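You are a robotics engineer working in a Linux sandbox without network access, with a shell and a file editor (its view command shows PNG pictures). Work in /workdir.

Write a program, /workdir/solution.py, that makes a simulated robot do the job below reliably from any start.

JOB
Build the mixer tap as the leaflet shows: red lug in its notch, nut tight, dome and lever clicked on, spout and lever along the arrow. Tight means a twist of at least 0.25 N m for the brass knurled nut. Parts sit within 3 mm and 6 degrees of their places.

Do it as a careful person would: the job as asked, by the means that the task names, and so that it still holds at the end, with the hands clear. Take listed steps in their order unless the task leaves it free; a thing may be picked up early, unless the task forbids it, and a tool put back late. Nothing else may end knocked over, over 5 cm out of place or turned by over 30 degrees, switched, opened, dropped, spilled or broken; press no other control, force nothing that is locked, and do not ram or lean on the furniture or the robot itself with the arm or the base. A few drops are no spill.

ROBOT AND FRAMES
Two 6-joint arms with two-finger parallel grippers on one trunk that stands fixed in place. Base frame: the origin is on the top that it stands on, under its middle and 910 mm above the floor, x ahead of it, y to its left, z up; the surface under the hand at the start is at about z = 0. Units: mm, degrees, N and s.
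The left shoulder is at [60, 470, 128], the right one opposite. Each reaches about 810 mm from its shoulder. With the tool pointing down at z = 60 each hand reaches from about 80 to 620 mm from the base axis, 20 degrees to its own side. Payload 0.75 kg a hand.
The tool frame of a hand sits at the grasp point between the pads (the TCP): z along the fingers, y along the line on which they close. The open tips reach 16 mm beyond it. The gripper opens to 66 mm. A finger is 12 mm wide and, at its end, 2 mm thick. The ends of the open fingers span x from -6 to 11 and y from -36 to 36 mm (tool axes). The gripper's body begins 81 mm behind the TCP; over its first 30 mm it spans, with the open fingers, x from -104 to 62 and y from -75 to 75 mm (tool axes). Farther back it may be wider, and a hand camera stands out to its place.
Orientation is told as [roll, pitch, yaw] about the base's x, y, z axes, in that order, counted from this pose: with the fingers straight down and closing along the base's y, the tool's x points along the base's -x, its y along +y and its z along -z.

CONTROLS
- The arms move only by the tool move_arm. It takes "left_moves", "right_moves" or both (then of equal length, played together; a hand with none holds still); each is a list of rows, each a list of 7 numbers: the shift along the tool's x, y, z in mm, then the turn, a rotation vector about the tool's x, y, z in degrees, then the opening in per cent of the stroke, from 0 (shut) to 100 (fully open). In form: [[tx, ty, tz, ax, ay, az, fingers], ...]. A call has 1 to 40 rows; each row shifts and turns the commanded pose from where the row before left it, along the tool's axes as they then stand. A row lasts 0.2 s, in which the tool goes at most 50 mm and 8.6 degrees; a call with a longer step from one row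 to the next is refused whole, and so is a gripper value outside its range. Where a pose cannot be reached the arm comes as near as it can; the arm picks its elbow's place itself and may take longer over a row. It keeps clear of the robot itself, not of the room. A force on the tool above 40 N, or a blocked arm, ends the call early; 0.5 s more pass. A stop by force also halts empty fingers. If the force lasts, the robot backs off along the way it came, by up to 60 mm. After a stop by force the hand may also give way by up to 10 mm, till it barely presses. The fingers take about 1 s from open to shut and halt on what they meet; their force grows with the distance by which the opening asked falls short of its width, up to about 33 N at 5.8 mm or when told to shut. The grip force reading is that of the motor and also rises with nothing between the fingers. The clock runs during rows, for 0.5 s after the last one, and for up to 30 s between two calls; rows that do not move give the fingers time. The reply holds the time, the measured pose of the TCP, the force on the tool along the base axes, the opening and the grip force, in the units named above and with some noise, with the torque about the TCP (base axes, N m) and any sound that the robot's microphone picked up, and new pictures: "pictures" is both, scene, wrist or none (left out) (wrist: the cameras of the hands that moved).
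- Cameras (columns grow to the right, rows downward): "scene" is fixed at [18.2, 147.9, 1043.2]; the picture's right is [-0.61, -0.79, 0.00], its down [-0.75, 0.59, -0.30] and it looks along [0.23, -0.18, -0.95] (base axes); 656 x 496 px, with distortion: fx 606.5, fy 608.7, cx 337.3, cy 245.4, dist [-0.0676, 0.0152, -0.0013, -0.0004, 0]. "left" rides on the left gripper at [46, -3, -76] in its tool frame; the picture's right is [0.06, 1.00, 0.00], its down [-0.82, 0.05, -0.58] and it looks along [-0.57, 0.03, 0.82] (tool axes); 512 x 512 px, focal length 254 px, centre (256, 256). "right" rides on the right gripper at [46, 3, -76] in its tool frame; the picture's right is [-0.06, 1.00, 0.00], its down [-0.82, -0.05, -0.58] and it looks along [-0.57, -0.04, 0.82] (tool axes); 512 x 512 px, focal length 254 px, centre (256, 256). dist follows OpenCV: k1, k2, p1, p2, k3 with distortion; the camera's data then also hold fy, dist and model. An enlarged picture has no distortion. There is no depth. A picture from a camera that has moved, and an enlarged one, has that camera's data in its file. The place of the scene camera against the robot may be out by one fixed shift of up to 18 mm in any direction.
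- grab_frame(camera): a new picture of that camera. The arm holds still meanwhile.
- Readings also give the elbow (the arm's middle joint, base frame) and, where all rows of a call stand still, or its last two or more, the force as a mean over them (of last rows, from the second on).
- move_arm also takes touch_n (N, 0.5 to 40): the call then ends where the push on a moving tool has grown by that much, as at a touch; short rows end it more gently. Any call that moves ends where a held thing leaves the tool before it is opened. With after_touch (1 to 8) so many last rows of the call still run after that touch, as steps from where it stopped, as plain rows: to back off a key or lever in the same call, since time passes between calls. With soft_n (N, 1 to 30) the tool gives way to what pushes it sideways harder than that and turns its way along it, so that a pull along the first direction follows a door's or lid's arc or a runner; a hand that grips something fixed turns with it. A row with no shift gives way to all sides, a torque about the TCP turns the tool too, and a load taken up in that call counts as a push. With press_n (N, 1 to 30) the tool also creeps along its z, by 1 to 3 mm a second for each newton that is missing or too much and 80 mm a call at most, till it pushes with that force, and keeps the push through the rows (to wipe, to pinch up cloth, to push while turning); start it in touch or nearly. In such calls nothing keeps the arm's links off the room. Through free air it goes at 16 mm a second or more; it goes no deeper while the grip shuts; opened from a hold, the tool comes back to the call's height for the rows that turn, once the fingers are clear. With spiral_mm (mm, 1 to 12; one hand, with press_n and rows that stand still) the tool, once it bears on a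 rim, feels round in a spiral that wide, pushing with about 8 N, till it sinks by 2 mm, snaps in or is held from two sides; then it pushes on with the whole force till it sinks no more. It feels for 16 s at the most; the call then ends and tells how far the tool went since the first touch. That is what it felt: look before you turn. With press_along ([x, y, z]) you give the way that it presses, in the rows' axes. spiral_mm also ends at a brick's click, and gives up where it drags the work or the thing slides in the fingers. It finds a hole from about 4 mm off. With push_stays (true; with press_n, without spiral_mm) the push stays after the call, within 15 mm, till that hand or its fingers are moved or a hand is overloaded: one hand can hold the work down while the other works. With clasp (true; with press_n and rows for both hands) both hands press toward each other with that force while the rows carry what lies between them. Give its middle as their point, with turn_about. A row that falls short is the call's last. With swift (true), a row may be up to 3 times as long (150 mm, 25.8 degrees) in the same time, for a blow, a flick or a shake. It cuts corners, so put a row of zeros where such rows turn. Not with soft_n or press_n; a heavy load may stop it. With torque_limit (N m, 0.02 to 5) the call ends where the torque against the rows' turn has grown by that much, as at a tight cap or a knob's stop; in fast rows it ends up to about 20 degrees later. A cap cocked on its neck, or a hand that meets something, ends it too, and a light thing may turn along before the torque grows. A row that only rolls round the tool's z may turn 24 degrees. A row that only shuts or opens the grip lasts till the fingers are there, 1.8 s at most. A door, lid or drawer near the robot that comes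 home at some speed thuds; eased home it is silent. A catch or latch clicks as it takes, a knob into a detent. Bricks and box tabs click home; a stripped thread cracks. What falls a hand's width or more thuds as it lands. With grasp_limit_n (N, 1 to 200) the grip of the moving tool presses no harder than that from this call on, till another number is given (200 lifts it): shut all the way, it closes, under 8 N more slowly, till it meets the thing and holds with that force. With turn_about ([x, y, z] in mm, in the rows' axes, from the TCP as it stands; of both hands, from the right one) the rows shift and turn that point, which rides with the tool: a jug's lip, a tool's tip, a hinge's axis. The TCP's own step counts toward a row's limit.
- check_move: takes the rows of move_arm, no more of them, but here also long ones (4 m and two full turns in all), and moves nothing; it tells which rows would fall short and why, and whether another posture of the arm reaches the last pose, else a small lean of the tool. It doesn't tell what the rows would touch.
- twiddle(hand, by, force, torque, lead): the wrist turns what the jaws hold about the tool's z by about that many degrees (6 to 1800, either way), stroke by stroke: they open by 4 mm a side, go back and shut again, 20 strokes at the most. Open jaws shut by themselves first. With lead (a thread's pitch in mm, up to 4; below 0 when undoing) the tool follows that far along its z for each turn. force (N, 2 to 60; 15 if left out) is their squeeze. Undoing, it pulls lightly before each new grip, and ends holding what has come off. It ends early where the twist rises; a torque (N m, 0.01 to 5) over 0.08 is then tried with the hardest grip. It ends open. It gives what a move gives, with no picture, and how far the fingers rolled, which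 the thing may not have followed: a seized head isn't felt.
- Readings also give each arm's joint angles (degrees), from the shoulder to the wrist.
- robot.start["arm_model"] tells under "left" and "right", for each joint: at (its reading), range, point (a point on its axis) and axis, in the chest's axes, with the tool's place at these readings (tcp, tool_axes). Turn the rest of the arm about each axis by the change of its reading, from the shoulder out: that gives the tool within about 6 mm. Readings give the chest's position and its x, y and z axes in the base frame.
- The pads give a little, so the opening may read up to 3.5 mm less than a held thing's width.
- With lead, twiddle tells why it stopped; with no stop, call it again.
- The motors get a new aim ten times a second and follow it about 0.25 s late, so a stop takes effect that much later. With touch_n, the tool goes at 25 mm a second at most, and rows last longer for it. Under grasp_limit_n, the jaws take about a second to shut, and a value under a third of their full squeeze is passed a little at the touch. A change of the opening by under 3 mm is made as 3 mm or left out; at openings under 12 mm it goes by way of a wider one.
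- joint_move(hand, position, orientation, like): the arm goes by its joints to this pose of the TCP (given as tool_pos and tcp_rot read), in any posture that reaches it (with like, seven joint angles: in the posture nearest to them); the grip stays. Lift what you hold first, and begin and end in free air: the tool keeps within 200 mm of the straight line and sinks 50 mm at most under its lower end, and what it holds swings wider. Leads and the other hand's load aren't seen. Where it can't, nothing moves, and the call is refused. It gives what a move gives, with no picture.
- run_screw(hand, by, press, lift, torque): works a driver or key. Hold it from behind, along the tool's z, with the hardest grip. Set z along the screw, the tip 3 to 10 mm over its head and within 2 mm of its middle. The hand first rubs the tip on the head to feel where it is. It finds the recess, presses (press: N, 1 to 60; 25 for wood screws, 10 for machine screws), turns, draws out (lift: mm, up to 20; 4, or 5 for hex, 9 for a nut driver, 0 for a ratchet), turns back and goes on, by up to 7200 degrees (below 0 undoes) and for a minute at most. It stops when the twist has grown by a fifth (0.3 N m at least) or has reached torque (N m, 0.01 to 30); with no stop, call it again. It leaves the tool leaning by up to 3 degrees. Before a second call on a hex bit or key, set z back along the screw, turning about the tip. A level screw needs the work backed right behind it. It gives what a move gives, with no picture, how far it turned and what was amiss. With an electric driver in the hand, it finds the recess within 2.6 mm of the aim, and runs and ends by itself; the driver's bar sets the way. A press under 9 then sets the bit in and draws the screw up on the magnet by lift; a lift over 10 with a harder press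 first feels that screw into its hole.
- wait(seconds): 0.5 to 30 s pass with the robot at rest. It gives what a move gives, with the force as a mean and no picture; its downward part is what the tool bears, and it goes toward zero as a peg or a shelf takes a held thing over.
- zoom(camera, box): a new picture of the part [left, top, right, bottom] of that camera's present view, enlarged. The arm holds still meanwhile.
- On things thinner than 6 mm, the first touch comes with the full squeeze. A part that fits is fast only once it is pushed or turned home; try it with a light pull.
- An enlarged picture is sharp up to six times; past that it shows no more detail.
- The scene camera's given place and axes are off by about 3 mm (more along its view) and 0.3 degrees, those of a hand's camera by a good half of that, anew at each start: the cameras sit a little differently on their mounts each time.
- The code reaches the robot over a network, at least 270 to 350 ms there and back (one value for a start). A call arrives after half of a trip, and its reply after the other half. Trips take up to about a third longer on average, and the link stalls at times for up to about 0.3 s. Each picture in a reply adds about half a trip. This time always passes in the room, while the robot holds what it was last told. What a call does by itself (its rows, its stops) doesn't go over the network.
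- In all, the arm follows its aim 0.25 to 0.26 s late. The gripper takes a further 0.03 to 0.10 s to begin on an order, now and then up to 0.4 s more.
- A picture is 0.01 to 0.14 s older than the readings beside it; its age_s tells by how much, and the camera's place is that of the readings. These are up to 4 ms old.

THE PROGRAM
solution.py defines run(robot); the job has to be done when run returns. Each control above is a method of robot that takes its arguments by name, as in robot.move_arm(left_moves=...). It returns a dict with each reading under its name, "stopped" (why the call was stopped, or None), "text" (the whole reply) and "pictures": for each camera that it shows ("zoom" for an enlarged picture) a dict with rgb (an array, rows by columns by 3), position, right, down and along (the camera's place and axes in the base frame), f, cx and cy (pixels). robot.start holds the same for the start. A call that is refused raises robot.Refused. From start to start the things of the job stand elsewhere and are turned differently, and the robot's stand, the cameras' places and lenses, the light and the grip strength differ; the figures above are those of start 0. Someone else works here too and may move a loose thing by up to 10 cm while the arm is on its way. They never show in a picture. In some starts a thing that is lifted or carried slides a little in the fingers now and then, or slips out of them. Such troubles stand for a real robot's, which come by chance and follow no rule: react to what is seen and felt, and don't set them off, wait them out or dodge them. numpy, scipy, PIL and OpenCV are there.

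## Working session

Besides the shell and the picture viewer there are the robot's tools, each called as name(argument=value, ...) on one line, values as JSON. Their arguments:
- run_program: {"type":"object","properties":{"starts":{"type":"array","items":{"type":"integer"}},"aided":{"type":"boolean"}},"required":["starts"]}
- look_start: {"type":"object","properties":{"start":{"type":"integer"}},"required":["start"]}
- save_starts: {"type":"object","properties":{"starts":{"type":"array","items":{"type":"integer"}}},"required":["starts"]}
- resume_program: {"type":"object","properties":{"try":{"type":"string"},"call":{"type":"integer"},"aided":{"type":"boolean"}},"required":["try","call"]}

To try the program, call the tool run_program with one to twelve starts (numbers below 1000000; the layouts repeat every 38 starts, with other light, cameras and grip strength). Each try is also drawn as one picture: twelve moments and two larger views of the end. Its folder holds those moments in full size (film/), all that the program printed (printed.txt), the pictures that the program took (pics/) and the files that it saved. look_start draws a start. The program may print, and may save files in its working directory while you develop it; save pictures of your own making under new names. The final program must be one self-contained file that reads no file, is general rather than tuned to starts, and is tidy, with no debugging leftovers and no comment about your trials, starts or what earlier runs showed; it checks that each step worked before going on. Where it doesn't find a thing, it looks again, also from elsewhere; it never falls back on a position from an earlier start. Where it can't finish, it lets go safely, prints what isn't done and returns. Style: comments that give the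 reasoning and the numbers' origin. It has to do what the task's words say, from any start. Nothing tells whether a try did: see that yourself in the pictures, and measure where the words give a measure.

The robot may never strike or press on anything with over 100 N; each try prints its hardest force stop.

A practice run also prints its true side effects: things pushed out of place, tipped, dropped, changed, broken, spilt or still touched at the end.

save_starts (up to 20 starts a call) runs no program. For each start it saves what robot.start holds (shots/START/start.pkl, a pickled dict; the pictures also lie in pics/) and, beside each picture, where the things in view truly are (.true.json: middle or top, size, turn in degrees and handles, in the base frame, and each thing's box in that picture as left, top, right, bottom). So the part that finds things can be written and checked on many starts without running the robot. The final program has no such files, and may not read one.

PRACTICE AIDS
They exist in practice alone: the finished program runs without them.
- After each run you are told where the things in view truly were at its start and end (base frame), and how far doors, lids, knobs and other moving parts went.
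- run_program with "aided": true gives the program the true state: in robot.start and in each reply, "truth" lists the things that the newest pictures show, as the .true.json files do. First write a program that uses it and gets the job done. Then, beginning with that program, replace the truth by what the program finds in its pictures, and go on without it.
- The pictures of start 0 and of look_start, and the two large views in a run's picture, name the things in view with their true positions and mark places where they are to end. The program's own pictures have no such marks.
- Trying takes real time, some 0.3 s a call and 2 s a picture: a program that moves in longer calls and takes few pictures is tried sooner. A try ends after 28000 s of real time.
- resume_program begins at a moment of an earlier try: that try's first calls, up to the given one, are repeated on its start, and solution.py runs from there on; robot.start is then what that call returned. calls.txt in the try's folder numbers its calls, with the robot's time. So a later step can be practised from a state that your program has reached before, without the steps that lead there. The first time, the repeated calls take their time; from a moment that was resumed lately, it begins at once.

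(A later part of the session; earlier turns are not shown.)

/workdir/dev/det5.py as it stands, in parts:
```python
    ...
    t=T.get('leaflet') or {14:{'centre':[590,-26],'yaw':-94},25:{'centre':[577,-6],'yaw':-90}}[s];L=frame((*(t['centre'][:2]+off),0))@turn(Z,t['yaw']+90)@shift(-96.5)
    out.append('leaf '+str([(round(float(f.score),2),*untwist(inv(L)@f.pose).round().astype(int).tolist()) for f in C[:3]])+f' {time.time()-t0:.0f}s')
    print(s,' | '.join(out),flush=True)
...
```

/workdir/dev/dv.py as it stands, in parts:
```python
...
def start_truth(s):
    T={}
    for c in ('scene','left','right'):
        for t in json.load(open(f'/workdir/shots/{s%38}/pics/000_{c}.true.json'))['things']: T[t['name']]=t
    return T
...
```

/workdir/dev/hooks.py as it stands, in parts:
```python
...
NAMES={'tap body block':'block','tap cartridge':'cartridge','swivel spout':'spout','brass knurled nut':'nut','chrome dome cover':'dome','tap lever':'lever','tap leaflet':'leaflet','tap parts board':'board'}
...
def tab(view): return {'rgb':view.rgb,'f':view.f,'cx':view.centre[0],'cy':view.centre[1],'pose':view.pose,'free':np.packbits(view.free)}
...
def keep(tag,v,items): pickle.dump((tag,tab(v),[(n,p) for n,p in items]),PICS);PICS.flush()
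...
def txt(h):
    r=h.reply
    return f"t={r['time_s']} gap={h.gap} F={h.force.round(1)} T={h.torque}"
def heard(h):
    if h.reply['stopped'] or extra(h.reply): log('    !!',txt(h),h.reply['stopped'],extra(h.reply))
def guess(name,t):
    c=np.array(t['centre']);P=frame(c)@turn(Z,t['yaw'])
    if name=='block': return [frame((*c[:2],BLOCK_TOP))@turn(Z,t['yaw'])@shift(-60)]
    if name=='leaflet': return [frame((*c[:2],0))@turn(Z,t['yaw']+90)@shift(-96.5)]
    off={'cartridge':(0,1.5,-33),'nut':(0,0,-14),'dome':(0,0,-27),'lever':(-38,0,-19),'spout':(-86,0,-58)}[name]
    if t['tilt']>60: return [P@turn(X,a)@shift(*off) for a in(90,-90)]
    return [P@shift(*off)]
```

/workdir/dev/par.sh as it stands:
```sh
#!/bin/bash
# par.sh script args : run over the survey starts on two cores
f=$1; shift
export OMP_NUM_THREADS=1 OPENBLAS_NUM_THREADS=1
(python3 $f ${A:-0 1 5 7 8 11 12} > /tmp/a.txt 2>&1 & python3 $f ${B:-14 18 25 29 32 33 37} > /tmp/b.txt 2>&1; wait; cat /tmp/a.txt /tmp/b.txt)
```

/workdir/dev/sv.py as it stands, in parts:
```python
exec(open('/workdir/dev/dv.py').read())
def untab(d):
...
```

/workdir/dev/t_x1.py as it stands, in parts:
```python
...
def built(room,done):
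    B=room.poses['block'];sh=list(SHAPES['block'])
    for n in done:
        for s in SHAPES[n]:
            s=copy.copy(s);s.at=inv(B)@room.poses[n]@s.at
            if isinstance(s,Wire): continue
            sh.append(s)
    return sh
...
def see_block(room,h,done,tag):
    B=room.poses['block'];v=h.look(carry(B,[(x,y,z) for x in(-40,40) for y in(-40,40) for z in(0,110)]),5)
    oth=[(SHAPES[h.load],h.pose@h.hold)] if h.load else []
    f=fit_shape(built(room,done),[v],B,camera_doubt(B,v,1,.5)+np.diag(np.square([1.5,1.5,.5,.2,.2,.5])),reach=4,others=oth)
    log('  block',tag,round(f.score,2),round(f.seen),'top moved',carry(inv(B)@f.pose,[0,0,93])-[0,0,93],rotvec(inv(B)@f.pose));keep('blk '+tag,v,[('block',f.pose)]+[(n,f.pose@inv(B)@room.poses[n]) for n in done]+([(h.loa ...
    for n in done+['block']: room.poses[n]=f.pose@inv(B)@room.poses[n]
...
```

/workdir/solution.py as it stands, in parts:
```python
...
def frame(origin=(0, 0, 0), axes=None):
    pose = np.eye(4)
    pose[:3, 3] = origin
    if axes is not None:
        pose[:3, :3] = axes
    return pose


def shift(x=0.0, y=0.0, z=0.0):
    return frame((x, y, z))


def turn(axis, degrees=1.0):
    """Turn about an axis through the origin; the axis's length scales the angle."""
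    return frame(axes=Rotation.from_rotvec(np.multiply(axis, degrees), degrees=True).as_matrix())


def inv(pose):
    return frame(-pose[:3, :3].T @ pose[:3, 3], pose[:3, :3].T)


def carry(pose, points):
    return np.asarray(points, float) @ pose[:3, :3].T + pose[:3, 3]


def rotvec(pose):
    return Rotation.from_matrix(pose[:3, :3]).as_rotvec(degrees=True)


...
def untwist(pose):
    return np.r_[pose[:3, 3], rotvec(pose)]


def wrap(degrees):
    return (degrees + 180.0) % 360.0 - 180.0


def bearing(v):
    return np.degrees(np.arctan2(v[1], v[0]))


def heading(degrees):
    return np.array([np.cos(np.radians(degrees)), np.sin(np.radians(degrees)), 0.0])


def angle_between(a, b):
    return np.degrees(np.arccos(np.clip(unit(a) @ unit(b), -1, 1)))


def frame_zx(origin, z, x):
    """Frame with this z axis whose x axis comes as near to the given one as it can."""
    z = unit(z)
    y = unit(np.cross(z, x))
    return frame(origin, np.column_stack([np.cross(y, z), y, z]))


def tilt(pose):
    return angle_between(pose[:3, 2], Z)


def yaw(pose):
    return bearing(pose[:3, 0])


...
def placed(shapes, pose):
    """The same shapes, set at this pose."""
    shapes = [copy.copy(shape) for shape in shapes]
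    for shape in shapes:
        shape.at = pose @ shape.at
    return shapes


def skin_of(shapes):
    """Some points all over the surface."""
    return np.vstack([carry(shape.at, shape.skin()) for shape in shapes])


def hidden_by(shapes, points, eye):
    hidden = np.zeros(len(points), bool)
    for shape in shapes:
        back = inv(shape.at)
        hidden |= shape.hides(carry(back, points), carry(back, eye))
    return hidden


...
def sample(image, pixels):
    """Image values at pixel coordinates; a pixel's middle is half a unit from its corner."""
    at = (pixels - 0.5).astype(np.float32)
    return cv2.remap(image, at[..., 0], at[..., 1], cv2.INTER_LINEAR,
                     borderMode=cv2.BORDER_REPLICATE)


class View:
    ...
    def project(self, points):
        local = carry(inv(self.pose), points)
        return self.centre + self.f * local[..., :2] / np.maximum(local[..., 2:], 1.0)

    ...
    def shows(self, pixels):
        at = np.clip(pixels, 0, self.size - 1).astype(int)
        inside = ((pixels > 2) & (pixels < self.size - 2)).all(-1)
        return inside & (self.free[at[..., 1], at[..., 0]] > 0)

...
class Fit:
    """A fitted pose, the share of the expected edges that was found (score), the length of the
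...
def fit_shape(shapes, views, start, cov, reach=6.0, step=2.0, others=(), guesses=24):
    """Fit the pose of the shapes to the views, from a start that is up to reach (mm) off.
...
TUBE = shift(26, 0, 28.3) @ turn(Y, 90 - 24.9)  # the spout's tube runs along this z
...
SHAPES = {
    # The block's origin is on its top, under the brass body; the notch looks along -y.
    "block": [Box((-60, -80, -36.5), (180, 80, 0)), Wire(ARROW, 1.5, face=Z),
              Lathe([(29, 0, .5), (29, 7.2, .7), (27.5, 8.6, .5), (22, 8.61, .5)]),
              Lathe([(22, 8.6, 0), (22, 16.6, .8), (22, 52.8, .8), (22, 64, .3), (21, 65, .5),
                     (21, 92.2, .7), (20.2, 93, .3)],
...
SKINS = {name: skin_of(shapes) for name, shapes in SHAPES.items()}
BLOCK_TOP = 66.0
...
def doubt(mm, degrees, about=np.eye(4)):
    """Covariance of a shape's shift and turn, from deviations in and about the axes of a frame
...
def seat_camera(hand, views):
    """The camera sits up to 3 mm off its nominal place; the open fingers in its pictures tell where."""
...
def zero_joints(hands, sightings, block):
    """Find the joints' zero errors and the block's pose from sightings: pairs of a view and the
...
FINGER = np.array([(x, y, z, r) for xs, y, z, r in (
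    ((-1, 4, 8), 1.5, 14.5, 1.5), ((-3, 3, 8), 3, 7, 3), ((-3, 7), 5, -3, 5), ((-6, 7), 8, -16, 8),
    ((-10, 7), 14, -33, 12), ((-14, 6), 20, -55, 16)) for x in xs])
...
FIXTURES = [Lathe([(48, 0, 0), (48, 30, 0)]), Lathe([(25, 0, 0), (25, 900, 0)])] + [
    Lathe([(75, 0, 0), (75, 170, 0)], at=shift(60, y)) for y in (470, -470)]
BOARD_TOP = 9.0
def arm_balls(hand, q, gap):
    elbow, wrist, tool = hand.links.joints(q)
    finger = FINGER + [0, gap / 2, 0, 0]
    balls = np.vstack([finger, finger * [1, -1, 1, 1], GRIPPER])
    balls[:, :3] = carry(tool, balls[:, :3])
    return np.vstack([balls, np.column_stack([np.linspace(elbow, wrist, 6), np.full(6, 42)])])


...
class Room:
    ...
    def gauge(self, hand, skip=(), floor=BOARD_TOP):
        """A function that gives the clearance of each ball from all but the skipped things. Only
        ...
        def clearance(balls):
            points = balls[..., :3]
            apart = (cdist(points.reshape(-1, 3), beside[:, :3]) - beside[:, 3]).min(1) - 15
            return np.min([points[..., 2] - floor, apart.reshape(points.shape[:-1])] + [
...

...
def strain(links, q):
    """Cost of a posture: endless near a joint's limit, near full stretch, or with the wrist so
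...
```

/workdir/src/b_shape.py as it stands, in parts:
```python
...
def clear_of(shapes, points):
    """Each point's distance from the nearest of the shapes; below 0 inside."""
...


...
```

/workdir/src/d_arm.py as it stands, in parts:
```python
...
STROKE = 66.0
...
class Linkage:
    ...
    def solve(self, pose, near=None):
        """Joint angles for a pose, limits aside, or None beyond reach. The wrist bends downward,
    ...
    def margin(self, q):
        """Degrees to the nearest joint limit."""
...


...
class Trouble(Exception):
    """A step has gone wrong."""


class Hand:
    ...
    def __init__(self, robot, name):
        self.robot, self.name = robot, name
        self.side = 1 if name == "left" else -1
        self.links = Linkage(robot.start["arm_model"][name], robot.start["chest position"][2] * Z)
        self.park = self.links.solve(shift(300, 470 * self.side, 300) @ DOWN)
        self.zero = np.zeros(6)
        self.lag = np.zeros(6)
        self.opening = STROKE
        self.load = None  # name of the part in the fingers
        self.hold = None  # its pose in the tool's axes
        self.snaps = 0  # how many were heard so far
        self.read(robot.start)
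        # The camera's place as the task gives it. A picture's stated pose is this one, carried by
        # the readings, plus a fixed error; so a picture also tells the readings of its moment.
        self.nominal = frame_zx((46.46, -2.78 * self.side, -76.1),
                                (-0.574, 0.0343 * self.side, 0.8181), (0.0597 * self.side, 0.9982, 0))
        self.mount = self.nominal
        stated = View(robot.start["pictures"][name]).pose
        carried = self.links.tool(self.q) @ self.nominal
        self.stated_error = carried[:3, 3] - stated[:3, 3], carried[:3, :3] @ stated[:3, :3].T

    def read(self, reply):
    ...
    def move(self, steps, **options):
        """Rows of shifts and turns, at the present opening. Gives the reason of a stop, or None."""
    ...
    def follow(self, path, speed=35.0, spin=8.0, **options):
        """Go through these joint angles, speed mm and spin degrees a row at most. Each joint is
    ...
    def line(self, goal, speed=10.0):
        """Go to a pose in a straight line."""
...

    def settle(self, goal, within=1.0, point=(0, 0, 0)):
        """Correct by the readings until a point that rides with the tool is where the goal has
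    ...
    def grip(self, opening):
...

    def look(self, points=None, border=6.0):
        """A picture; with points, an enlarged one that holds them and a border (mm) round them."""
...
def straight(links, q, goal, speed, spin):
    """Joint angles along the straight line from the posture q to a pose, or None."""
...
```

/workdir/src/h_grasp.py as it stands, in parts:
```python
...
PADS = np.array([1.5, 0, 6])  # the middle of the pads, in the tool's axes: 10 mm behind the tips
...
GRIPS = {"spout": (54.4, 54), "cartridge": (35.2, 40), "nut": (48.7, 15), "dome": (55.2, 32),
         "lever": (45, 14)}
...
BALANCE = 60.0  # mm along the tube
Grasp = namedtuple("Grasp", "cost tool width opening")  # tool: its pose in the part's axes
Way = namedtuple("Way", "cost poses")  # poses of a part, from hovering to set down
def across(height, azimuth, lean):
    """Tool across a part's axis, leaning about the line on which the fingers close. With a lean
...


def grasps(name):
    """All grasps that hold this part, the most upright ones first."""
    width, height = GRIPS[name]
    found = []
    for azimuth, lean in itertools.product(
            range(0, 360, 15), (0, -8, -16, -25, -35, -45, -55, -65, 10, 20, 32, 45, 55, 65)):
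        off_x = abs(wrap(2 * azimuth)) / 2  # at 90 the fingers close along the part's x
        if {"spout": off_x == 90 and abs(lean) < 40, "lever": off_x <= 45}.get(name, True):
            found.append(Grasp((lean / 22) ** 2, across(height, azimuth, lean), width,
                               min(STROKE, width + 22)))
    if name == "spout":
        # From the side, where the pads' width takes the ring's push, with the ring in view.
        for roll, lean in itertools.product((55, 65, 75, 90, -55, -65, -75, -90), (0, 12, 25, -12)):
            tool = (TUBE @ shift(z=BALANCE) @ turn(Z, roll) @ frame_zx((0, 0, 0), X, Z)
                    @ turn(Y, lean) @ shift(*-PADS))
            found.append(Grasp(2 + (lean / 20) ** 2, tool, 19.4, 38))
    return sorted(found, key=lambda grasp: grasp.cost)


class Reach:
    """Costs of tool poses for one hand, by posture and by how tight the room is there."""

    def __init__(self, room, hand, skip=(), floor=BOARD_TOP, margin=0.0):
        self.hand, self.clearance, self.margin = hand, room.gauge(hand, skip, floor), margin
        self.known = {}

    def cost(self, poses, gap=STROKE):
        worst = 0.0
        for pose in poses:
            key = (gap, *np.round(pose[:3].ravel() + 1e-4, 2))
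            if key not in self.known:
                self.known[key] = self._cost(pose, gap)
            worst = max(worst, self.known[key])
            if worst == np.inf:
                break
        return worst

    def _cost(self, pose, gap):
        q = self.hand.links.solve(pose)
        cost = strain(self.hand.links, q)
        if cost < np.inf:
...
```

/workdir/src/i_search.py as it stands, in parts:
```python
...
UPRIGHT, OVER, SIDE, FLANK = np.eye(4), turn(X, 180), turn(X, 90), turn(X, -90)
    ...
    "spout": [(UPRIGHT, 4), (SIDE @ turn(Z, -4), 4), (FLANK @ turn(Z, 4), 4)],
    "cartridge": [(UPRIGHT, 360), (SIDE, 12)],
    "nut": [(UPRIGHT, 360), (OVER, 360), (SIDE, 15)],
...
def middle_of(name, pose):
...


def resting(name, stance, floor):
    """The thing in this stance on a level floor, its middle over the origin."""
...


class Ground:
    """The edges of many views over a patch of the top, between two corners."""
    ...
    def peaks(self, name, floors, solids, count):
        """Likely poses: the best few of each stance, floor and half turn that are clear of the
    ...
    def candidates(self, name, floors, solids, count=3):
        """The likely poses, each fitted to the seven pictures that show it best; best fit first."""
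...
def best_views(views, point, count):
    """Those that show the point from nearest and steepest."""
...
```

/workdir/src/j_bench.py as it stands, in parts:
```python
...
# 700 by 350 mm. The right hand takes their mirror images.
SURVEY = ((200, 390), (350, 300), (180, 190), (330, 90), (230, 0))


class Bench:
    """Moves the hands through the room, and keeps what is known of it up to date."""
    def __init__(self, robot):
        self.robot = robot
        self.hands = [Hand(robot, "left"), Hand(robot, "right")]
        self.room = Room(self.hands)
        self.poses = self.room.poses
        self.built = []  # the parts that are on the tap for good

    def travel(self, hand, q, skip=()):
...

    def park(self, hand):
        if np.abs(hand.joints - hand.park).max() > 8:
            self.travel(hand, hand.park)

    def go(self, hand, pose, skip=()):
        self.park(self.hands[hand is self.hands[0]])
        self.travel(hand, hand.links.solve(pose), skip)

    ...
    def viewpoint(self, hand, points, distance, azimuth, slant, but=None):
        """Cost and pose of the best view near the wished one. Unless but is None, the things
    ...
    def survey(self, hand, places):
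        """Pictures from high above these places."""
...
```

View /workdir/v/a.png

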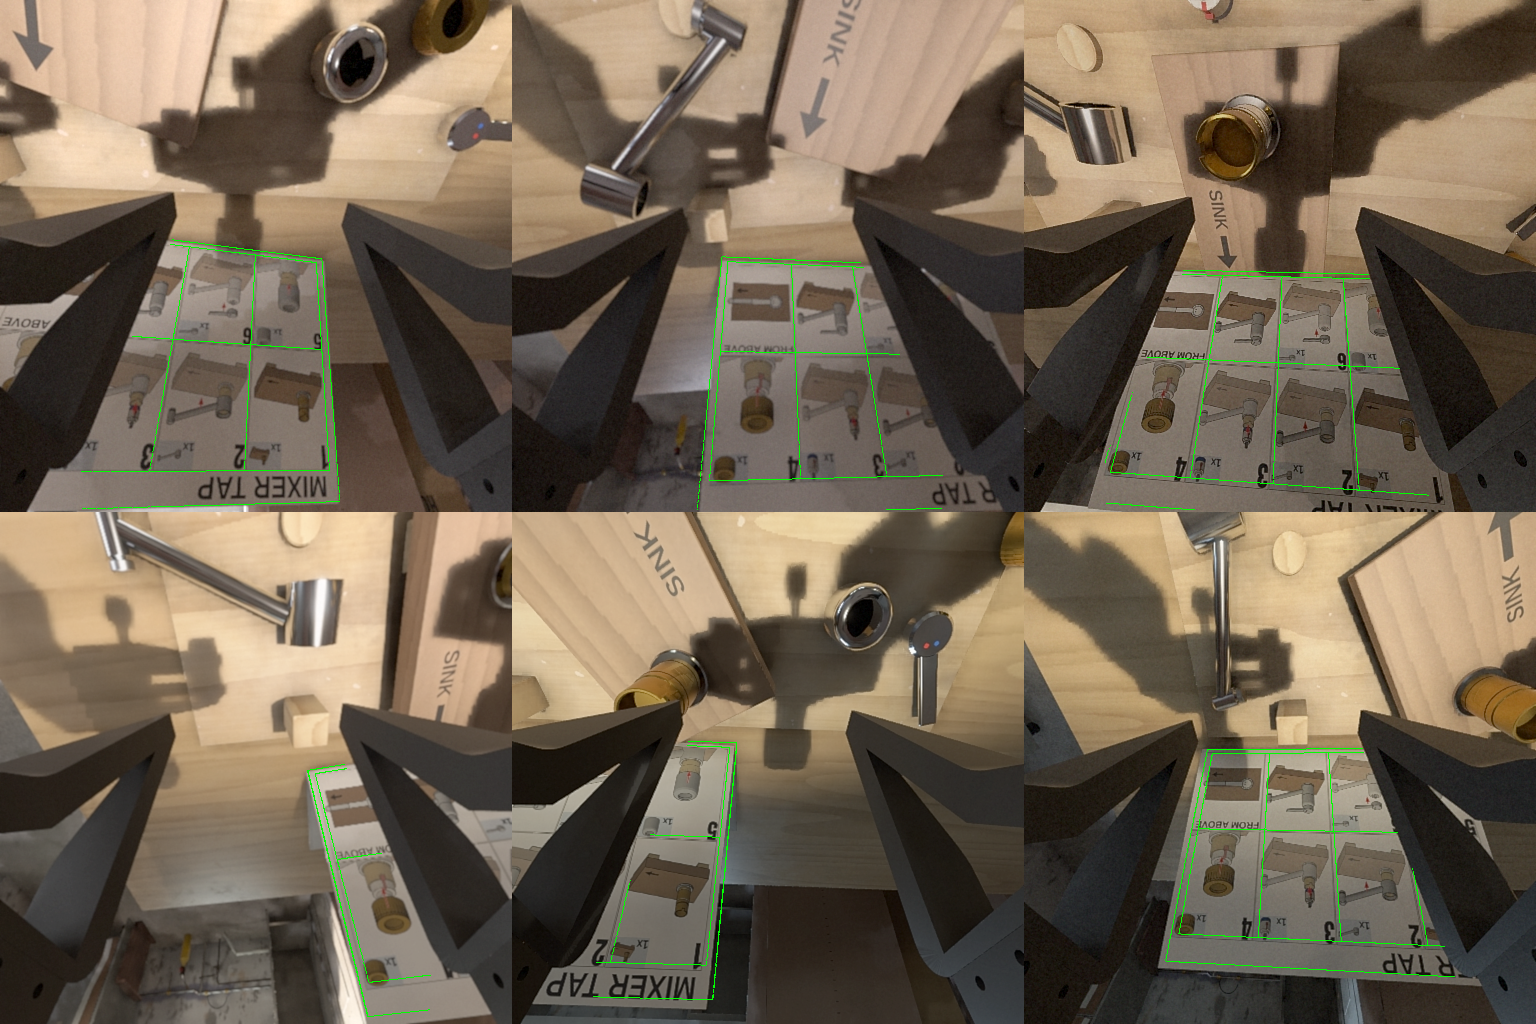

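```bash
cd /workdir && python3 - <<'E'
p='src/h_grasp.py';s=open(p).read()
a=s.index('def grasps(name)')
s=s[:a]+'''def grasps(name):
    """The grasps across a part's axis, the most upright ones first."""
    width, height = GRIPS[name]
    found = []
    for azimuth, lean in itertools.product(
            range(0, 360, 15), (0, -8, -16, -25, -35, -45, -55, -65, 10, 20, 32, 45, 55, 65)):
        off_x = abs(wrap(2 * azimuth)) / 2  # at 90 the fingers close along the part's x
        if {"spout": off_x == 90 and abs(lean) < 40, "lever": off_x <= 45}.get(name, True):
            found.append(Grasp((lean / 22) ** 2, across(height, azimuth, lean), width,
                               min(STROKE, width + 22)))
    return sorted(found, key=lambda grasp: grasp.cost)


def tube_grasps():
    """The spout from its side, where the pads' width takes the ring's push. The camera faces the
    ring, and sees it the better the more the fingers point toward it."""
    found = []
    for roll, lean in itertools.product((50, 60, 70, 80, 90, 105), (-30, -20, -10, 0, 12)):
        for side in (1, -1):
            tool = (TUBE @ shift(z=BALANCE) @ turn(Z, side * roll) @ frame_zx((0, 0, 0), X, Z)
                    @ turn(Y, lean) @ shift(*-PADS) @ shift(z=-2))
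            found.append(Grasp(2 + ((lean + 25) / 20) ** 2 + ((roll - 70) / 25) ** 2, tool, 19.4, 34))
    return found


def nozzle_grasps():
    return [Grasp((lean / 22) ** 2, shift(185.3) @ across(105, azimuth, lean), 25.4, 46)
            for lean in (0, -12, -25, 15) for azimuth in (0, 30, -30, 180, 150, 210)]


class Reach:
    """Costs of tool poses for one hand, by posture and by how tight the room is there."""

    def __init__(self, room, hand, skip=(), floor=BOARD_TOP, margin=0.0):
        self.hand, self.clearance, self.margin = hand, room.gauge(hand, skip, floor), margin
        self.known = {}

    def cost(self, poses, gap=STROKE):
        """The highest cost among poses that follow one another; endless if a joint has to jump."""
        worst, last = 0.0, None
        for pose in poses:
            key = (gap, *np.round(pose[:3].ravel() + 1e-4, 2))
            if key not in self.known:
                self.known[key] = self._cost(pose, gap)
            cost, q = self.known[key]
            if cost == np.inf or last is not None and np.abs(q - last).max() > 50:
                return np.inf
            worst, last = max(worst, cost), q
        return worst

    def _cost(self, pose, gap):
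        q = self.hand.links.solve(pose)
        cost = strain(self.hand.links, q)
        if cost < np.inf:
            room = self.clearance(arm_balls(self.hand, q, gap)) - self.margin
            fingers, rest = room[:2 * len(FINGER)].min(), room[2 * len(FINGER):].min()
            cost += np.inf if fingers < 1 or rest < 4 else (
                3 * max(1 - fingers / 8, 0) ** 2 + 4 * max(1 - rest / 30, 0) ** 2)
        return cost, q


def floor_under(name, pose):
    """Height of the board or the top under the place where the part is taken."""
    points = carry(pose, SKINS[name])
    place = carry(pose @ TUBE, BALANCE * Z) if name == "spout" else carry(pose, GRIPS[name][1] * Z)
    return np.clip(points[np.linalg.norm((points - place)[:, :2], axis=1) < 45, 2].min(), -4, BOARD_TOP)


def choose_grasp(room, name, ways, skip=()):
    """The cheapest (hand, grasp, way) with which the part can be taken where it is and brought
    along one of the ways, or None. skip names what the fingers may come close to on the way."""
    pose, best = room.poses[name], (np.inf, None)
    floor = floor_under(name, pose)
    options = grasps(name) + (tube_grasps() if name == "spout" else [])
    for hand in room.hands:
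        here, there = Reach(room, hand, [name], floor), Reach(room, hand, [name, *skip], floor)
        for grasp in options:
            tool = pose @ grasp.tool
            if grasp.cost < best[0] and tool[2, 2] < -0.4:
                cost = grasp.cost + here.cost([tool @ shift(z=-45), tool, shift(z=30) @ tool], grasp.opening)
                for way in ways:
                    if cost + way.cost < best[0]:
                        total = cost + way.cost + there.cost((at @ grasp.tool for at in way.poses), grasp.opening)
                        best = min(best, (total, (hand, grasp, way)), key=lambda found: found[0])
    log('choose', name, best[0], best[1] and (best[1][0].name, best[1][1].width, 'lean', angle_between(best[1][1].tool[:3, 2], -Z).round(), 'way', round(best[1][2].cost, 1)))  #DBG
    return best[1]


def choose_stroke(room, name, options, low, degrees, skip):
    """The (hand, grasp, arc) with which a part on the tap is best taken, brought down to the pose
    low and turned there toward so many degrees; or None. A unit of cost weighs as 12 degrees."""
    best = -np.inf, None
    for hand in room.hands:
        reach = Reach(room, hand, [name, *skip])
        for grasp in options:
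            tool = room.poses[name] @ grasp.tool
            cost = reach.cost([tool @ shift(z=-45), tool, low @ grasp.tool], grasp.opening)
            arc = 0.0
            while cost < np.inf:
                if abs(arc) >= min(abs(degrees), 15):
                    merit = abs(arc) + 60 * (arc == degrees) - 12 * (grasp.cost + cost)
                    best = max(best, (merit, (hand, grasp, arc)), key=lambda found: found[0])
                if arc == degrees:
                    break
                before, arc = arc, arc + np.clip(degrees - arc, -15, 15)
                arc = degrees if abs(arc - degrees) < 1e-6 else arc
                cost = max(cost, reach.cost((low @ turn(Z, a) @ grasp.tool for a in (before, arc)), grasp.opening))
    log('stroke', name, round(degrees), best[0], best[1] and (best[1][0].name, 'lean', angle_between(best[1][1].tool[:3, 2], -Z).round(), 'arc', round(best[1][2])))  #DBG
    return best[1]
'''
open(p,'w').write(s)

p='src/i_search.py';s=open(p).read()
s+='''

def tint(views, points, solids, channel):
    """For each row of points, how strongly red (channel 0) or blue (2) the visible ones look."""
    total, count = 0, 1.0
    for view in views:
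        pixels = view.project(points)
        shown = view.shows(pixels) & ~hidden_by(solids, points.reshape(-1, 3), view.pose[:3, 3]).reshape(
            points.shape[:-1])
        colour = np.log(sample(view.rgb, pixels) + 25.0)
        # Red over green, or blue over green, in the logarithm: wood has 0.2 and -0.3.
        total = total + (shown * np.clip((colour[..., channel] - colour[..., 1] - 0.3 + 0.1 * channel) / 0.3, 0, 1)).sum(-1)
        count = count + shown.sum(-1)
    return total / count


def lug_turned(views, pose, solids):
    """The cartridge's pose turned about its axis to where its lug and stripe look reddest, and
    how red that is."""
    marks = [(0, -21.2, 24.5), (0, -19.5, 28), (0, -18.2, 31), (0, -18.2, 36), (0, -16, 40.6), (0, -14, 40.6)]
    turns = [pose @ turn(Z, a) for a in range(0, 360, 3)]
    solids = solids + placed(SHAPES["cartridge"][:3], pose)
    red = tint(views, np.array([carry(turned, marks) for turned in turns]), solids, 0)
    red = sum(np.roll(red, k) for k in range(-2, 3)) / 5
    return turns[np.argmax(red)], red.max()


def recognise(name, views, poses, solids):
    """The best fit in close views, from these poses. Each is also tried overturned, and tipped
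    as over the board's edge."""
    shapes = SHAPES[name][:2] if name == "cartridge" else SHAPES[name]
    own = frame(middle_of(name, np.eye(4)))
    tips = [np.eye(4)] + [turn(heading(a), 22) for a in range(0, 360, 60) if name != "spout"]
    fits = []
    for pose, flip, tip in itertools.product(poses, (UPRIGHT, OVER), tips):
        middle = frame(middle_of(name, pose))
        start = middle @ tip @ inv(middle) @ pose @ own @ flip @ inv(own)
        fits.append(fit_shape(shapes, views, start, doubt(6, 9, own), reach=11, step=3,
                              others=solids, guesses=40, slack=0.4))
    best = max(fits, key=lambda fit: fit.score * fit.seen / (fit.seen + 40))
    log('  recognise', name, [(round(float(f.score), 2), int(tilt(f.pose))) for f in sorted(fits, key=lambda f: -f.score)[:9]])  #DBG
    pose = best.pose
    if name == "cartridge":
        pose, red = lug_turned(views, pose, solids)
        log('  red', red)  #DBG
        if red < 0.15:  # the lug lies underneath
            lowest = bearing(-pose[2, :2])
            return Fit(pose @ turn(Z, lowest + 90), best.score, best.seen)
    return fit_shape(SHAPES[name], views, pose, doubt(2, 4, own), reach=3, others=solids, slack=0.4)
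'''
open(p,'w').write(s)

p='src/j_bench.py';s=open(p).read()
s=s.replace('''        self.built = []  # the parts that are on the tap for good
''','''        self.seated = {}  # the parts on the tap, and their poses in the block's axes
''')
s=s.replace('''SURVEY = ((200, 390), (350, 300), (180, 190), (330, 90), (230, 0))
''','''SURVEY = ((200, 390), (350, 300), (180, 190), (330, 90), (230, 0))
WIDER_SURVEY = ((250, 600), (450, 480), (450, 220), (270, 260), (60, 250), (380, 0), (120, 60))
FOUND = 0.28  # right fits find 35 to 75 per cent of the edges, wrong ones under 25
''')
s+='''
    def close_views(self, points, distance, but):
        """Two enlarged pictures of the points, from either side of the arm that sees them best."""
        target = points.mean(0)

        def wishes(hand):
            outward = bearing(target - hand.links.shoulder)
            return [self.viewpoint(hand, points, distance, outward + aside, 24, but) for aside in (-45, 45)]

        # A hand that is at work already spares the swap of arms.
        hand, spots = min(((hand, wishes(hand)) for hand in self.hands), key=lambda option: sum(
            min(cost, 60) for cost, _ in option[1]) + 5 * self.parked(option[0]))
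        views = []
        for _, pose in spots:
            if pose is not None:
                self.go(hand, pose)
                views.append(hand.look(points, 14))
        return views

    # -- the block ------------------------------------------------------------------------------
    def set_block(self, pose):
        self.poses["block"] = pose
        self.poses.update({name: pose @ seat for name, seat in self.seated.items()})

    def tap(self, but=None):
        """The shapes of the block and of what is on it, in its axes."""
        return SHAPES["block"] + [shape for name, seat in self.seated.items() if name != but
                                  for shape in placed(SHAPES[name], seat)]

    def spot_block(self, views):
        """Finds the block in a survey. Each picture is fitted by itself, which allows for an
        arm whose errors are not yet known. Gives whether it is there."""
        best = FOUND, None
        for pose in Ground(views, (-20, -420), (560, 420)).peaks("block", [BLOCK_TOP - 36.5], FIXTURES, 3):
            fits = [fit_shape(self.tap(), [view], pose, doubt(8, 4, inv(pose) @ view.pose), reach=16,
                              step=4, guesses=60, slack=0.6) for view in best_views(views, pose[:3, 3], 3)]
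            score = sum(fit.score * fit.seen for fit in fits) / (sum(fit.seen for fit in fits) + 300)
            best = max(best, (score, pose), key=lambda found: found[0])
        log('spot block', best[0], best[1] is not None and untwist(best[1]))  #DBG
        if best[1] is not None:
            self.set_block(best[1])
        return best[1] is not None

    def find_block(self, hand):
        """Surveys until the block is found. Gives the pictures."""
        other = self.hands[hand is self.hands[0]]
        views = []
        for hand, places in itertools.product((hand, other), (SURVEY, WIDER_SURVEY)):
            fresh = self.survey(hand, [(x, y * hand.side) for x, y in places])
            views += fresh
            if self.spot_block(fresh):
                return views
        raise Trouble("the block is not to be seen")

    def sight_block(self, hand):
        """Pictures of the block from four sides, each with the block's fit in it."""
        block = self.poses["block"]
        target = carry(block, [(30, 0, 20)])
        outward = bearing(target[0] - hand.links.shoulder)
        views = []
        for aside, slant in ((-60, 24), (0, 28), (70, 24), (140, 0)):
            self.go(hand, self.viewpoint(hand, target, 290, outward + aside, slant)[1])
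            views.append(hand.look())
        seat_camera(hand, views)
        sightings = []
        for view in views:
            view.pose = hand.links.tool(view.q + hand.zero) @ hand.mount
            cov = doubt(10, 4, inv(block) @ view.pose)
            fit = max((fit_shape(self.tap(), [view], start, cov, reach=reach, step=4, guesses=200)
                       for start, reach in ((block, 45), (block, 20), *((f.pose, 15) for _, f in sightings[-1:]))),
                      key=lambda fit: fit.score)
            fit = fit_shape(self.tap(), [view], fit.pose, cov, reach=3)
            log(' block', fit.score, untwist(inv(block) @ fit.pose))  #DBG
            if fit.score > 0.2:
                sightings.append((view, fit))
        return views, sightings

    def calibrate(self):
        """Finds the block, and by it each arm's errors. Gives all the pictures taken meanwhile."""
        views = [hand.view(self.robot.start["pictures"][hand.name]) for hand in self.hands]
        for hand in self.hands:
            self.park(hand)
        sightings = []
        for hand in self.hands:
            own = []
            for _ in range(3):
                views += self.find_block(hand)
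                more, own = self.sight_block(hand)
                views += more
                if len(own) >= 3:
                    break
            sightings += own
        block, misses = zero_joints(self.hands, sightings, self.poses["block"])
        block, misses = zero_joints(self.hands, [s for s, miss in zip(sightings, misses) if miss < 6], block)
        log('calibrated', untwist(block), misses, self.hands[0].zero, self.hands[1].zero)  #DBG
        self.set_block(block)
        for view in views:
            view.pose = view.hand.links.tool(view.q + view.hand.zero) @ view.hand.mount
        dump(views, block)  #DBG
        return views

    # -- loose things ---------------------------------------------------------------------------
    def map_room(self, views):
        """Notes where all loose things are. The plainest come first, so that their edges are not
        taken for those of the others. What isn't found now is searched for when it is needed."""
        facing = [fit for fit in Ground(views, (300, -450), (800, 450)).candidates("leaflet", [5], FIXTURES, 5)
                  if fit.pose[0, 0] > 0]
        if facing:
            self.poses["leaflet"] = shift(*facing[0].pose[:2, 3]) @ turn(Z, yaw(facing[0].pose))
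        ground = Ground(views, (0, -540), (580, 540))
        for name in ("spout", "post", "nut", "dome", "cartridge", "lever"):
            if name == "post":
                for fit in ground.candidates(name, [BOARD_TOP], self.solids())[:1]:
                    log('post', fit.score, untwist(fit.pose))  #DBG
                    self.poses[name] = shift(*middle_of(name, fit.pose)[:2], BOARD_TOP) @ turn(Z, yaw(fit.pose))
            else:
                self.confirm(name, ground, (0, BOARD_TOP))

    def confirm(self, name, ground, floors):
        """Looks closely at the likeliest places until the part is recognised. Gives whether it was."""
        fits = ground.candidates(name, floors, self.solids([name, "post"]))
        for _ in range(4):
            if not fits:
                break
            place = middle_of(name, fits[0].pose)
            near = [np.linalg.norm(middle_of(name, fit.pose) - place) < 45 for fit in fits]
            if self.inspect(name, [fit.pose for fit in itertools.compress(fits, near)][:3]):
                return True
            fits = [fit for fit, done in zip(fits, near) if not done]
        return False

    def inspect(self, name, poses):
        """Looks closely where the part may lie, and notes its pose if it does. Gives whether."""
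        self.poses[name] = poses[0]
        points = np.vstack([carry(pose, SKINS[name]) for pose in poses])
        views = self.close_views(points, 280 if name == "spout" else 215, [name])
        fit = recognise(name, views, poses, self.solids([name, "post"]))
        log('inspect', name, fit.score, round(fit.seen), 'mid', middle_of(name, fit.pose).round(), 'tilt', round(tilt(fit.pose)), 'yaw', round(yaw(fit.pose)))  #DBG
        [keep('insp ' + name, view, [(name, fit.pose)]) for view in views]  #DBG
        self.poses[name] = fit.pose
        if fit.score < FOUND or fit.seen < 100:
            del self.poses[name]
        return name in self.poses

    def search(self, name, near):
        """Finds a part that has been moved or has fallen: round a place first, then all over."""
        self.poses.pop(name, None)
        floors = (0, BOARD_TOP, BLOCK_TOP)
        if near is not None:
            hand = min(self.hands, key=lambda hand: np.linalg.norm(near - hand.links.shoulder))
            views = self.survey(hand, [(near + 100 * heading(a))[:2] for a in range(0, 360, 72)])
            if self.confirm(name, Ground(views, near[:2] - 230, near[:2] + 230), floors):
                return
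        views = []
        for places in (SURVEY, WIDER_SURVEY):
            for hand in sorted(self.hands, key=self.parked):
                views += self.survey(hand, [(x, y * hand.side) for x, y in places])
            if self.confirm(name, Ground(views, (-80, -700), (640, 700)), floors):
                return
        raise Lost(f"the {name} is nowhere to be seen")
'''
s=s.replace('''    def park(self, hand):
        if np.abs(hand.joints - hand.park).max() > 8:
''','''    def parked(self, hand):
        return np.abs(hand.joints - hand.park).max() < 10

    def park(self, hand):
        if not self.parked(hand):
''')
s=s.replace('''        self.travel(hand, hand.links.solve(pose), skip)''','''        self.travel(hand, None if pose is None else hand.links.solve(pose), skip)''')
open(p,'w').write(s)
p='src/d_arm.py';s=open(p).read()
s=s.replace('''    """A step has gone wrong."""
''','''    """A step has gone wrong; it may be tried again."""


class Lost(Exception):
    """The job cannot go on."""
''')
open(p,'w').write(s)
E
cat >> dev/hooks.py <<'E'
def dump(V,B):
    pickle.dump(([dict(tab(v),tag='survey',hand=v.hand.name,q=v.q,raw=v.pose) for v in V],B,{}),open('survey2.pkl','wb'))
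E
cat > src/k_job.py <<'E'
# ---------------------------------------------------------------------------------------------
# The job
# ---------------------------------------------------------------------------------------------
# The leaflet's order, and the heights of each part's origin over the block's top: clear of all
# that is on the tap, meeting the rim that it has to pass, resting loosely, and home.
Seat = namedtuple("Seat", "clear meets rests home")
SEATS = {"spout": Seat(93, 93, 11, 9), "cartridge": Seat(93, 93, 64.6, 64.6),
         "nut": Seat(130.6, 93, 85.9, 81.2), "dome": Seat(130.6, 109, 65.5, 63.5),
         "lever": Seat(130.6, 130.6, 121.5, 120)}
CLICKING = ("spout", "dome", "lever")
HEADED = ("spout", "cartridge", "lever")  # these end in line with the block; the others are round
PITCH = 1.5
TIGHT = 0.5  # N m: twice what is asked, as the reading carries up to 0.2 of the joints' friction
TAP_TOP = [(x, y, z) for x in (-40, 40) for y in (-40, 40) for z in (0, 110)]


class Job(Bench):
    """Builds the tap. Each step is chosen from what was last seen, so that a slip or a thing that
    has been moved only means looking again."""

    def __init__(self, robot):
        super().__init__(robot)
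        self.fast = set()  # the parts that have clicked, and the nut once it is tight
        self.last_seen = None  # where the part in hand was when it went missing

    def on_axis(self, z, angle=0.0):
        return self.poses["block"] @ shift(z=z) @ turn(Z, angle)

    def held(self, hand):
        """The held part's pose in the block's axes."""
        return inv(self.poses["block"]) @ hand.pose @ hand.hold

    def press(self, hand, newtons, rows, **options):
        hand.press(-self.poses["block"][:3, 2], newtons, rows, **options)
        log('  press', newtons, options, untwist(self.held(hand)), txt(hand))  #DBG
        self.check_grip(hand)

    # -- looking --------------------------------------------------------------------------------
    def refit(self, hand, name, pose, mm, degrees):
        """A part's pose from one picture, with the hand staying where it is."""
        points = carry(pose, skin_of(SHAPES[name][:1]) if name == "spout" else SKINS[name])
        if name == "spout":
            points = np.vstack([points, carry(pose @ TUBE, [(0, 0, 45)])])
        view = hand.look(points, 4 + mm)
        others = placed(self.tap(name), self.poses["block"])
        for wider in (1, 3):
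            fit = fit_shape(SHAPES[name], [view], pose, doubt(mm * wider, degrees * wider, frame(GRIPS[name][1] * Z)),
                            reach=4 * wider, others=others, guesses=60 * wider)
            if fit.score > FOUND:
                break
        log(' refit', name, fit.score, round(fit.seen), wider, untwist(inv(pose) @ fit.pose)); keep('refit ' + name, view, [(name, fit.pose)])  #DBG
        if fit.score < 0.2:
            raise Missing(name)
        return fit.pose

    def refit_hold(self, hand):
        self.check_grip(hand)
        pose = self.refit(hand, hand.load, hand.pose @ hand.hold, 2, 3)
        hand.hold = inv(hand.pose) @ pose

    def refit_block(self, views, others, but=None):
        """The arm's errors change a little with its posture, so the block is fitted anew in the
        posture in which it is worked on."""
        block = self.poses["block"]
        for wider in (1, 6):
            cov = doubt(1, 0.5, inv(block) @ views[0].pose) + doubt(
                (1.5 * wider, 1.5 * wider, 0.5), (0.2, 0.2, 0.6 * wider))
            fit = fit_shape(self.tap(but), views, block, cov, reach=4.5 * wider, others=others,
                            guesses=40 * wider, slack=0.12 * len(views) ** 1.5)
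            if fit.score > FOUND:
                break
        log(' block', fit.score, round(fit.seen), wider, 'top moved', carry(inv(block) @ fit.pose, [0, 0, 93]) - [0, 0, 93], rotvec(inv(block) @ fit.pose))  #DBG
        [keep('block', view, [('block', fit.pose)] + [(n, fit.pose @ s) for n, s in self.seated.items() if n != but]) for view in views]  #DBG
        if fit.score < 0.2:
            raise Missing("block")
        self.set_block(fit.pose)

    def check(self, name):
        """Measures how a part sits on the tap."""
        seat, believed = SEATS[name], self.seated[name]
        points = [(x, y, z) for x in (-35, 35) for y in (-35, 35) for z in (0, believed[2, 3] + 60)]
        if name in ("spout", "lever"):
            points += list(carry(believed, [(100, 0, 60 if name == "spout" else 40)]))
        views = self.close_views(carry(self.poses["block"], points), 215, ["block", *self.seated])
        self.refit_block(views, placed(SHAPES[name], self.poses[name]), name)
        others = placed(self.tap(name), self.poses["block"])
        starts = [self.poses[name]] + [self.on_axis(z, yaw(believed)) for z in
                                       np.arange(seat.home, believed[2, 3] + 12, 8)]
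        fit = max((fit_shape(SHAPES[name], views, start, doubt((1.5, 1.5, 4), (2.5, 2.5, 4)), reach=6,
                             others=others, guesses=60, slack=0.3) for start in starts), key=lambda fit: fit.score)
        if name == "cartridge":
            start, red = lug_turned(views, fit.pose, others)
            log('  red', red, yaw(inv(fit.pose) @ start))  #DBG
            if red > 0.15:
                fit = fit_shape(SHAPES[name], views, start, doubt(1, (1, 1, 3)), reach=3, others=others, slack=0.3)
        log('check', name, fit.score, round(fit.seen), untwist(inv(self.poses["block"]) @ fit.pose)); [keep('check ' + name, view, [(name, fit.pose)]) for view in views]  #DBG
        if fit.score < 0.22:
            raise Missing(name)
        self.note(name, fit.pose)

    def note(self, name, pose):
        """Takes down a part's pose, and whether that is on the tap."""
        self.poses[name] = pose
        seat = inv(self.poses["block"]) @ pose
        self.seated.pop(name, None)
        if np.hypot(*seat[:2, 3]) < 25 and tilt(seat) < 40:
            self.seated[name] = seat

    def engaged(self, name, seat):
        """Whether a part at this pose in the block's axes needs no more than pushing or turning."""
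        low = SEATS[name].meets - 4 if name == "spout" else SEATS[name].rests + 3.5
        in_line = name not in ("cartridge", "lever") or abs(yaw(seat)) < 12
        return seat[2, 3] < low and np.hypot(*seat[:2, 3]) < 5 and tilt(seat) < 14 and in_line

    def is_home(self, name):
        """By the last check, whose heights are good to about 1 mm."""
        seat = self.seated.get(name)
        return (seat is not None and (name == "cartridge" or name in self.fast)
                and seat[2, 3] < SEATS[name].home + 2.8
                and (name not in HEADED or abs(yaw(seat)) < (3 if name == "spout" else 6)))

    # -- taking and leaving ---------------------------------------------------------------------
    def check_grip(self, hand):
        # The pads give, so the opening reads up to 3.5 mm less than the width.
        if not -6 < hand.gap - hand.width < 5:
            raise Missing(hand.load)

    def take(self, hand, name, grasp):
        """Closes the fingers on the part, after a last look from just short of it."""
        hand.opening = grasp.opening
        self.go(hand, self.poses[name] @ grasp.tool @ shift(z=-45))
        self.note(name, self.refit(hand, name, self.poses[name], 2, 1.5))
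        tool = self.poses[name] @ grasp.tool
        hand.settle(tool @ shift(z=-35), 1.5)
        hand.line(tool, 8)
        self.shut(hand, name, grasp)

    def shut(self, hand, name, grasp):
        hand.settle(self.poses[name] @ grasp.tool, 1.2)
        hand.grip(0)
        log(' shut', name, txt(hand))  #DBG
        hand.load, hand.width, hand.hold = name, grasp.width, inv(hand.pose) @ self.poses[name]
        self.check_grip(hand)

    def release(self, hand):
        """Lets go of the part where it is, and draws the fingers back."""
        self.note(hand.load, hand.pose @ hand.hold)
        hand.load = None
        hand.grip(min(STROKE, hand.width + 22))
        self.back_off(hand)

    def back_off(self, hand):
        for away in (hand.pose @ shift(z=-45), shift(z=40) @ hand.pose, hand.pose @ shift(z=-25)):
            if straight(hand.links, hand.joints, away, 8, 3) is not None:
                return hand.line(away, 8)

    def set_down(self, hand, pose):
        """Stands the held part at a pose on the top, the board or the block."""
        self.go(hand, shift(z=28) @ pose @ inv(hand.hold))
        hand.settle(shift(z=7) @ pose @ inv(hand.hold), 2.0)
        for _ in range(4):
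            height = hand.pose[2, 3]
            hand.press(-Z, 2, 6)
            if height - hand.pose[2, 3] < 1.5:
                break
        self.release(hand)

    # -- bringing a part to the tap -------------------------------------------------------------
    def swivel_room(self):
        """The headings of the spout, in steps of 15 degrees, from which it swivels to the arrow
        without striking anything. They may pass 180 degrees, where the long way round is free."""
        solids = self.solids(["block", "spout"])
        free = [0]
        for step in (15, -15):
            for angle in range(step, 22 * step, step):
                if min(clear_of(solids, carry(self.on_axis(z, angle), SKINS["spout"])).min()
                       for z in (9, 100)) < 28:
                    break
                free.append(angle)
        return free

    def ways_home(self, name):
        """A part may go on at another heading than its last one, and be taken afresh there."""
        seat = SEATS[name]
        angles = {"spout": self.swivel_room, "lever": lambda: [0]}.get(name, lambda: range(-180, 180, 15))()
        return [Way(3 + abs(angle) / 90 if angle and name in HEADED else 0,
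                    [self.on_axis(z, angle) for z in (seat.clear + 12, max(seat.home, 55))]) for angle in angles]

    def ways_aside(self, name):
        """Where no grasp serves both here and on the tap, the part is first set down in a better
        pose: upright on the block or in its own place, or from overturned onto its side."""
        pose, block = self.poses[name], self.poses["block"]
        here = shift(*middle_of(name, pose)[:2], carry(pose, SKINS[name])[:, 2].min()) @ turn(Z, yaw(block))
        places = [(0, UPRIGHT, block @ shift(x, y)) for x, y in ((75, 54), (75, -54), (135, 54), (135, -54))]
        places += [(8, UPRIGHT, here)] + [(20, stance, here) for stance in (SIDE, FLANK) if tilt(pose) > 125]
        if name == "spout":  # it does not stand without its rest
            places = [(0, stance, here) for stance in (SIDE, FLANK)]
        solids = self.solids([name, "block"])
        ways = []
        for (cost, stance, place), angle in itertools.product(places, range(-180, 180, 15)):
            end = place @ turn(Z, angle) @ resting(name, stance, 0)
            change = untwist(inv(pose) @ end)
            anew = np.linalg.norm(change[:3]) > 80 or np.linalg.norm(change[3:]) > 40
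            if anew and clear_of(solids, carry(end, SKINS[name])).min() > 8:
                ways.append(Way(cost + abs(angle) / 40 * (name == "lever"), [shift(z=28) @ end, end]))
        return ways

    def mount(self, name):
        """Takes the part and puts it onto the tap, or at least into a better pose."""
        homeward = choose_grasp(self.room, name, self.ways_home(name), ["block", *self.seated])
        choice = homeward or choose_grasp(self.room, name, self.ways_aside(name))
        if choice is None:
            raise Trouble(f"neither hand can take the {name}")
        hand, grasp, way = choice
        angle = yaw(inv(self.poses["block"]) @ way.poses[-1])
        self.take(hand, name, grasp)
        was_on = self.seated.pop(name, None)
        lift = 30 if was_on is None else max(SEATS[name].clear + 10 - was_on[2, 3], 15)
        hand.line(shift(z=lift) @ hand.pose, 8)
        self.refit_hold(hand)
        if not homeward:
            self.set_down(hand, way.poses[-1])
            return
        snaps = hand.snaps
        self.hover(hand, angle)
        if name == "spout" and grasp.width < 30:
            self.hang(hand, angle)
        else:
            self.sink(hand, angle)
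            if name in CLICKING and grasp.cost < 1.5 and (name == "dome" or abs(angle) < 1):
                self.click(hand, snaps)
            self.press(hand, 1, 8)
        self.release(hand)

    def hover(self, hand, angle):
        """Brings the held part over the tap, sees both in the same posture, and lines them up."""
        seat = SEATS[hand.load]

        def aim(z):
            return self.on_axis(z, angle) @ inv(hand.hold)

        self.go(hand, aim(seat.clear + 12))
        for _ in range(3):
            self.refit_hold(hand)
            view = hand.look(carry(self.poses["block"], TAP_TOP), 5)
            self.refit_block([view], placed(SHAPES[hand.load], hand.pose @ hand.hold))
            off = np.hypot(*self.held(hand)[:2, 3])
            hand.settle(aim(seat.clear + 7), 1.2, hand.hold[:3, 3])
            if off < 6:
                break
        hand.settle(aim(seat.meets + 3), 0.8, hand.hold[:3, 3])
        log(' above', untwist(self.held(hand)), txt(hand))  #DBG

    def hang(self, hand, angle):
        """Slips the spout's ring over the body. A grip on the tube cannot push, so this goes by
        position, and a look tells whether the ring has gone along or has been held up."""
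        for z in (86, 74, 62):
            hand.settle(self.on_axis(z, angle) @ inv(hand.hold), 1.5, hand.hold[:3, 3])
            self.refit_hold(hand)
            log(' hang', z, untwist(self.held(hand)), txt(hand))  #DBG
            if self.held(hand)[2, 3] > z + 4:
                break
        if self.held(hand)[2, 3] > 80:
            raise Trouble("the spout's ring has caught on the body")

    def sink(self, hand, angle):
        """Lowers the held part with a light push until it rests. Where it is held up, it feels
        round for the opening, or turns to and fro for the notch or the stem's square."""
        name, seat = hand.load, SEATS[hand.load]
        goal = seat.rests + 2.5
        if name == "cartridge" and abs(angle) > 1:
            goal += 7  # the lug comes to lie on the rim
        if self.held(hand)[2, 3] > seat.meets:
            hand.line(self.on_axis(seat.meets - 3, angle) @ inv(hand.hold), 4)
        stalls = 0
        while True:
            height = self.held(hand)[2, 3]
            # A push of 5 N lowers the hand by about 3 mm a row.
            self.press(hand, 5 + 2 * stalls, int(np.clip((height - seat.rests) / 3 + 4, 5, 20)))
            if self.held(hand)[2, 3] < goal:
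                return
            if height - self.held(hand)[2, 3] < 1:
                stalls += 1
                if stalls > 3:
                    raise Trouble(f"the {name} does not go down")
                if name == "cartridge" and height < seat.rests + 10 or name == "lever" and stalls == 2:
                    for turned in (4 * stalls, -8 * stalls, 4 * stalls):
                        self.press(hand, 3, 3 * abs(turned) // 4 + 2, turned=turned)
                        if self.held(hand)[2, 3] < goal:
                            break
                elif height > seat.rests + 8 or name == "lever":
                    self.press(hand, 6, 5, spiral_mm=2 + stalls)

    # -- making it fast -------------------------------------------------------------------------
    def click(self, hand, snaps):
        """Pushes the held part harder and harder until one more snap has been heard."""
        for newtons in (10, 14, 18, 22, 26, 30):
            if hand.snaps == snaps:
                self.press(hand, newtons, 6)
        # Beyond what press_n gives, the command is led deeper, up to the robot's own stop at 40 N.
        down = hand.links.tool(hand.q)[:3, :3].T @ -self.poses["block"][:3, 2]
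        for _ in range(8):
            if hand.snaps > snaps or hand.move([np.r_[1.5 * down, 0, 0, 0]] + [np.zeros(6)] * 3):
                break
            log('  deeper', untwist(self.held(hand)), txt(hand))  #DBG
        if hand.snaps > snaps:
            self.fast.add(hand.load)

    def arc(self, hand, tool, degrees, lead=0.0, step=7.0):
        """Joint angles that carry this pose of the tool round the tap's axis."""
        block, path = self.poses["block"], [hand.joints]
        for angle in np.linspace(0, degrees, int(abs(degrees) / step) + 2)[1:]:
            about = block @ shift(z=lead * angle / 360) @ turn(Z, angle) @ inv(block)
            path.append(hand.links.solve(about @ tool, path[-1]))
            if hand.links.margin(path[-1]) < 0:
                raise Trouble("a turn is out of reach")
        return path[1:]

    def push_home(self, name):
        """Takes a part that sits loosely on the tap, swivels it if it is the spout, and clicks it on."""
        angle = yaw(self.seated[name])
        degrees = 0.0
        if name == "spout":
            free = self.swivel_room()
            degrees = -min((angle, angle - 360 * np.sign(angle)), key=lambda a: abs(a) + 10 * max(
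                a - max(free), min(free) - a, 0))
        by_nozzle = name in self.fast
        options = nozzle_grasps() if by_nozzle else [grasp for grasp in grasps(name) if grasp.cost < 3]
        z = SEATS[name].rests
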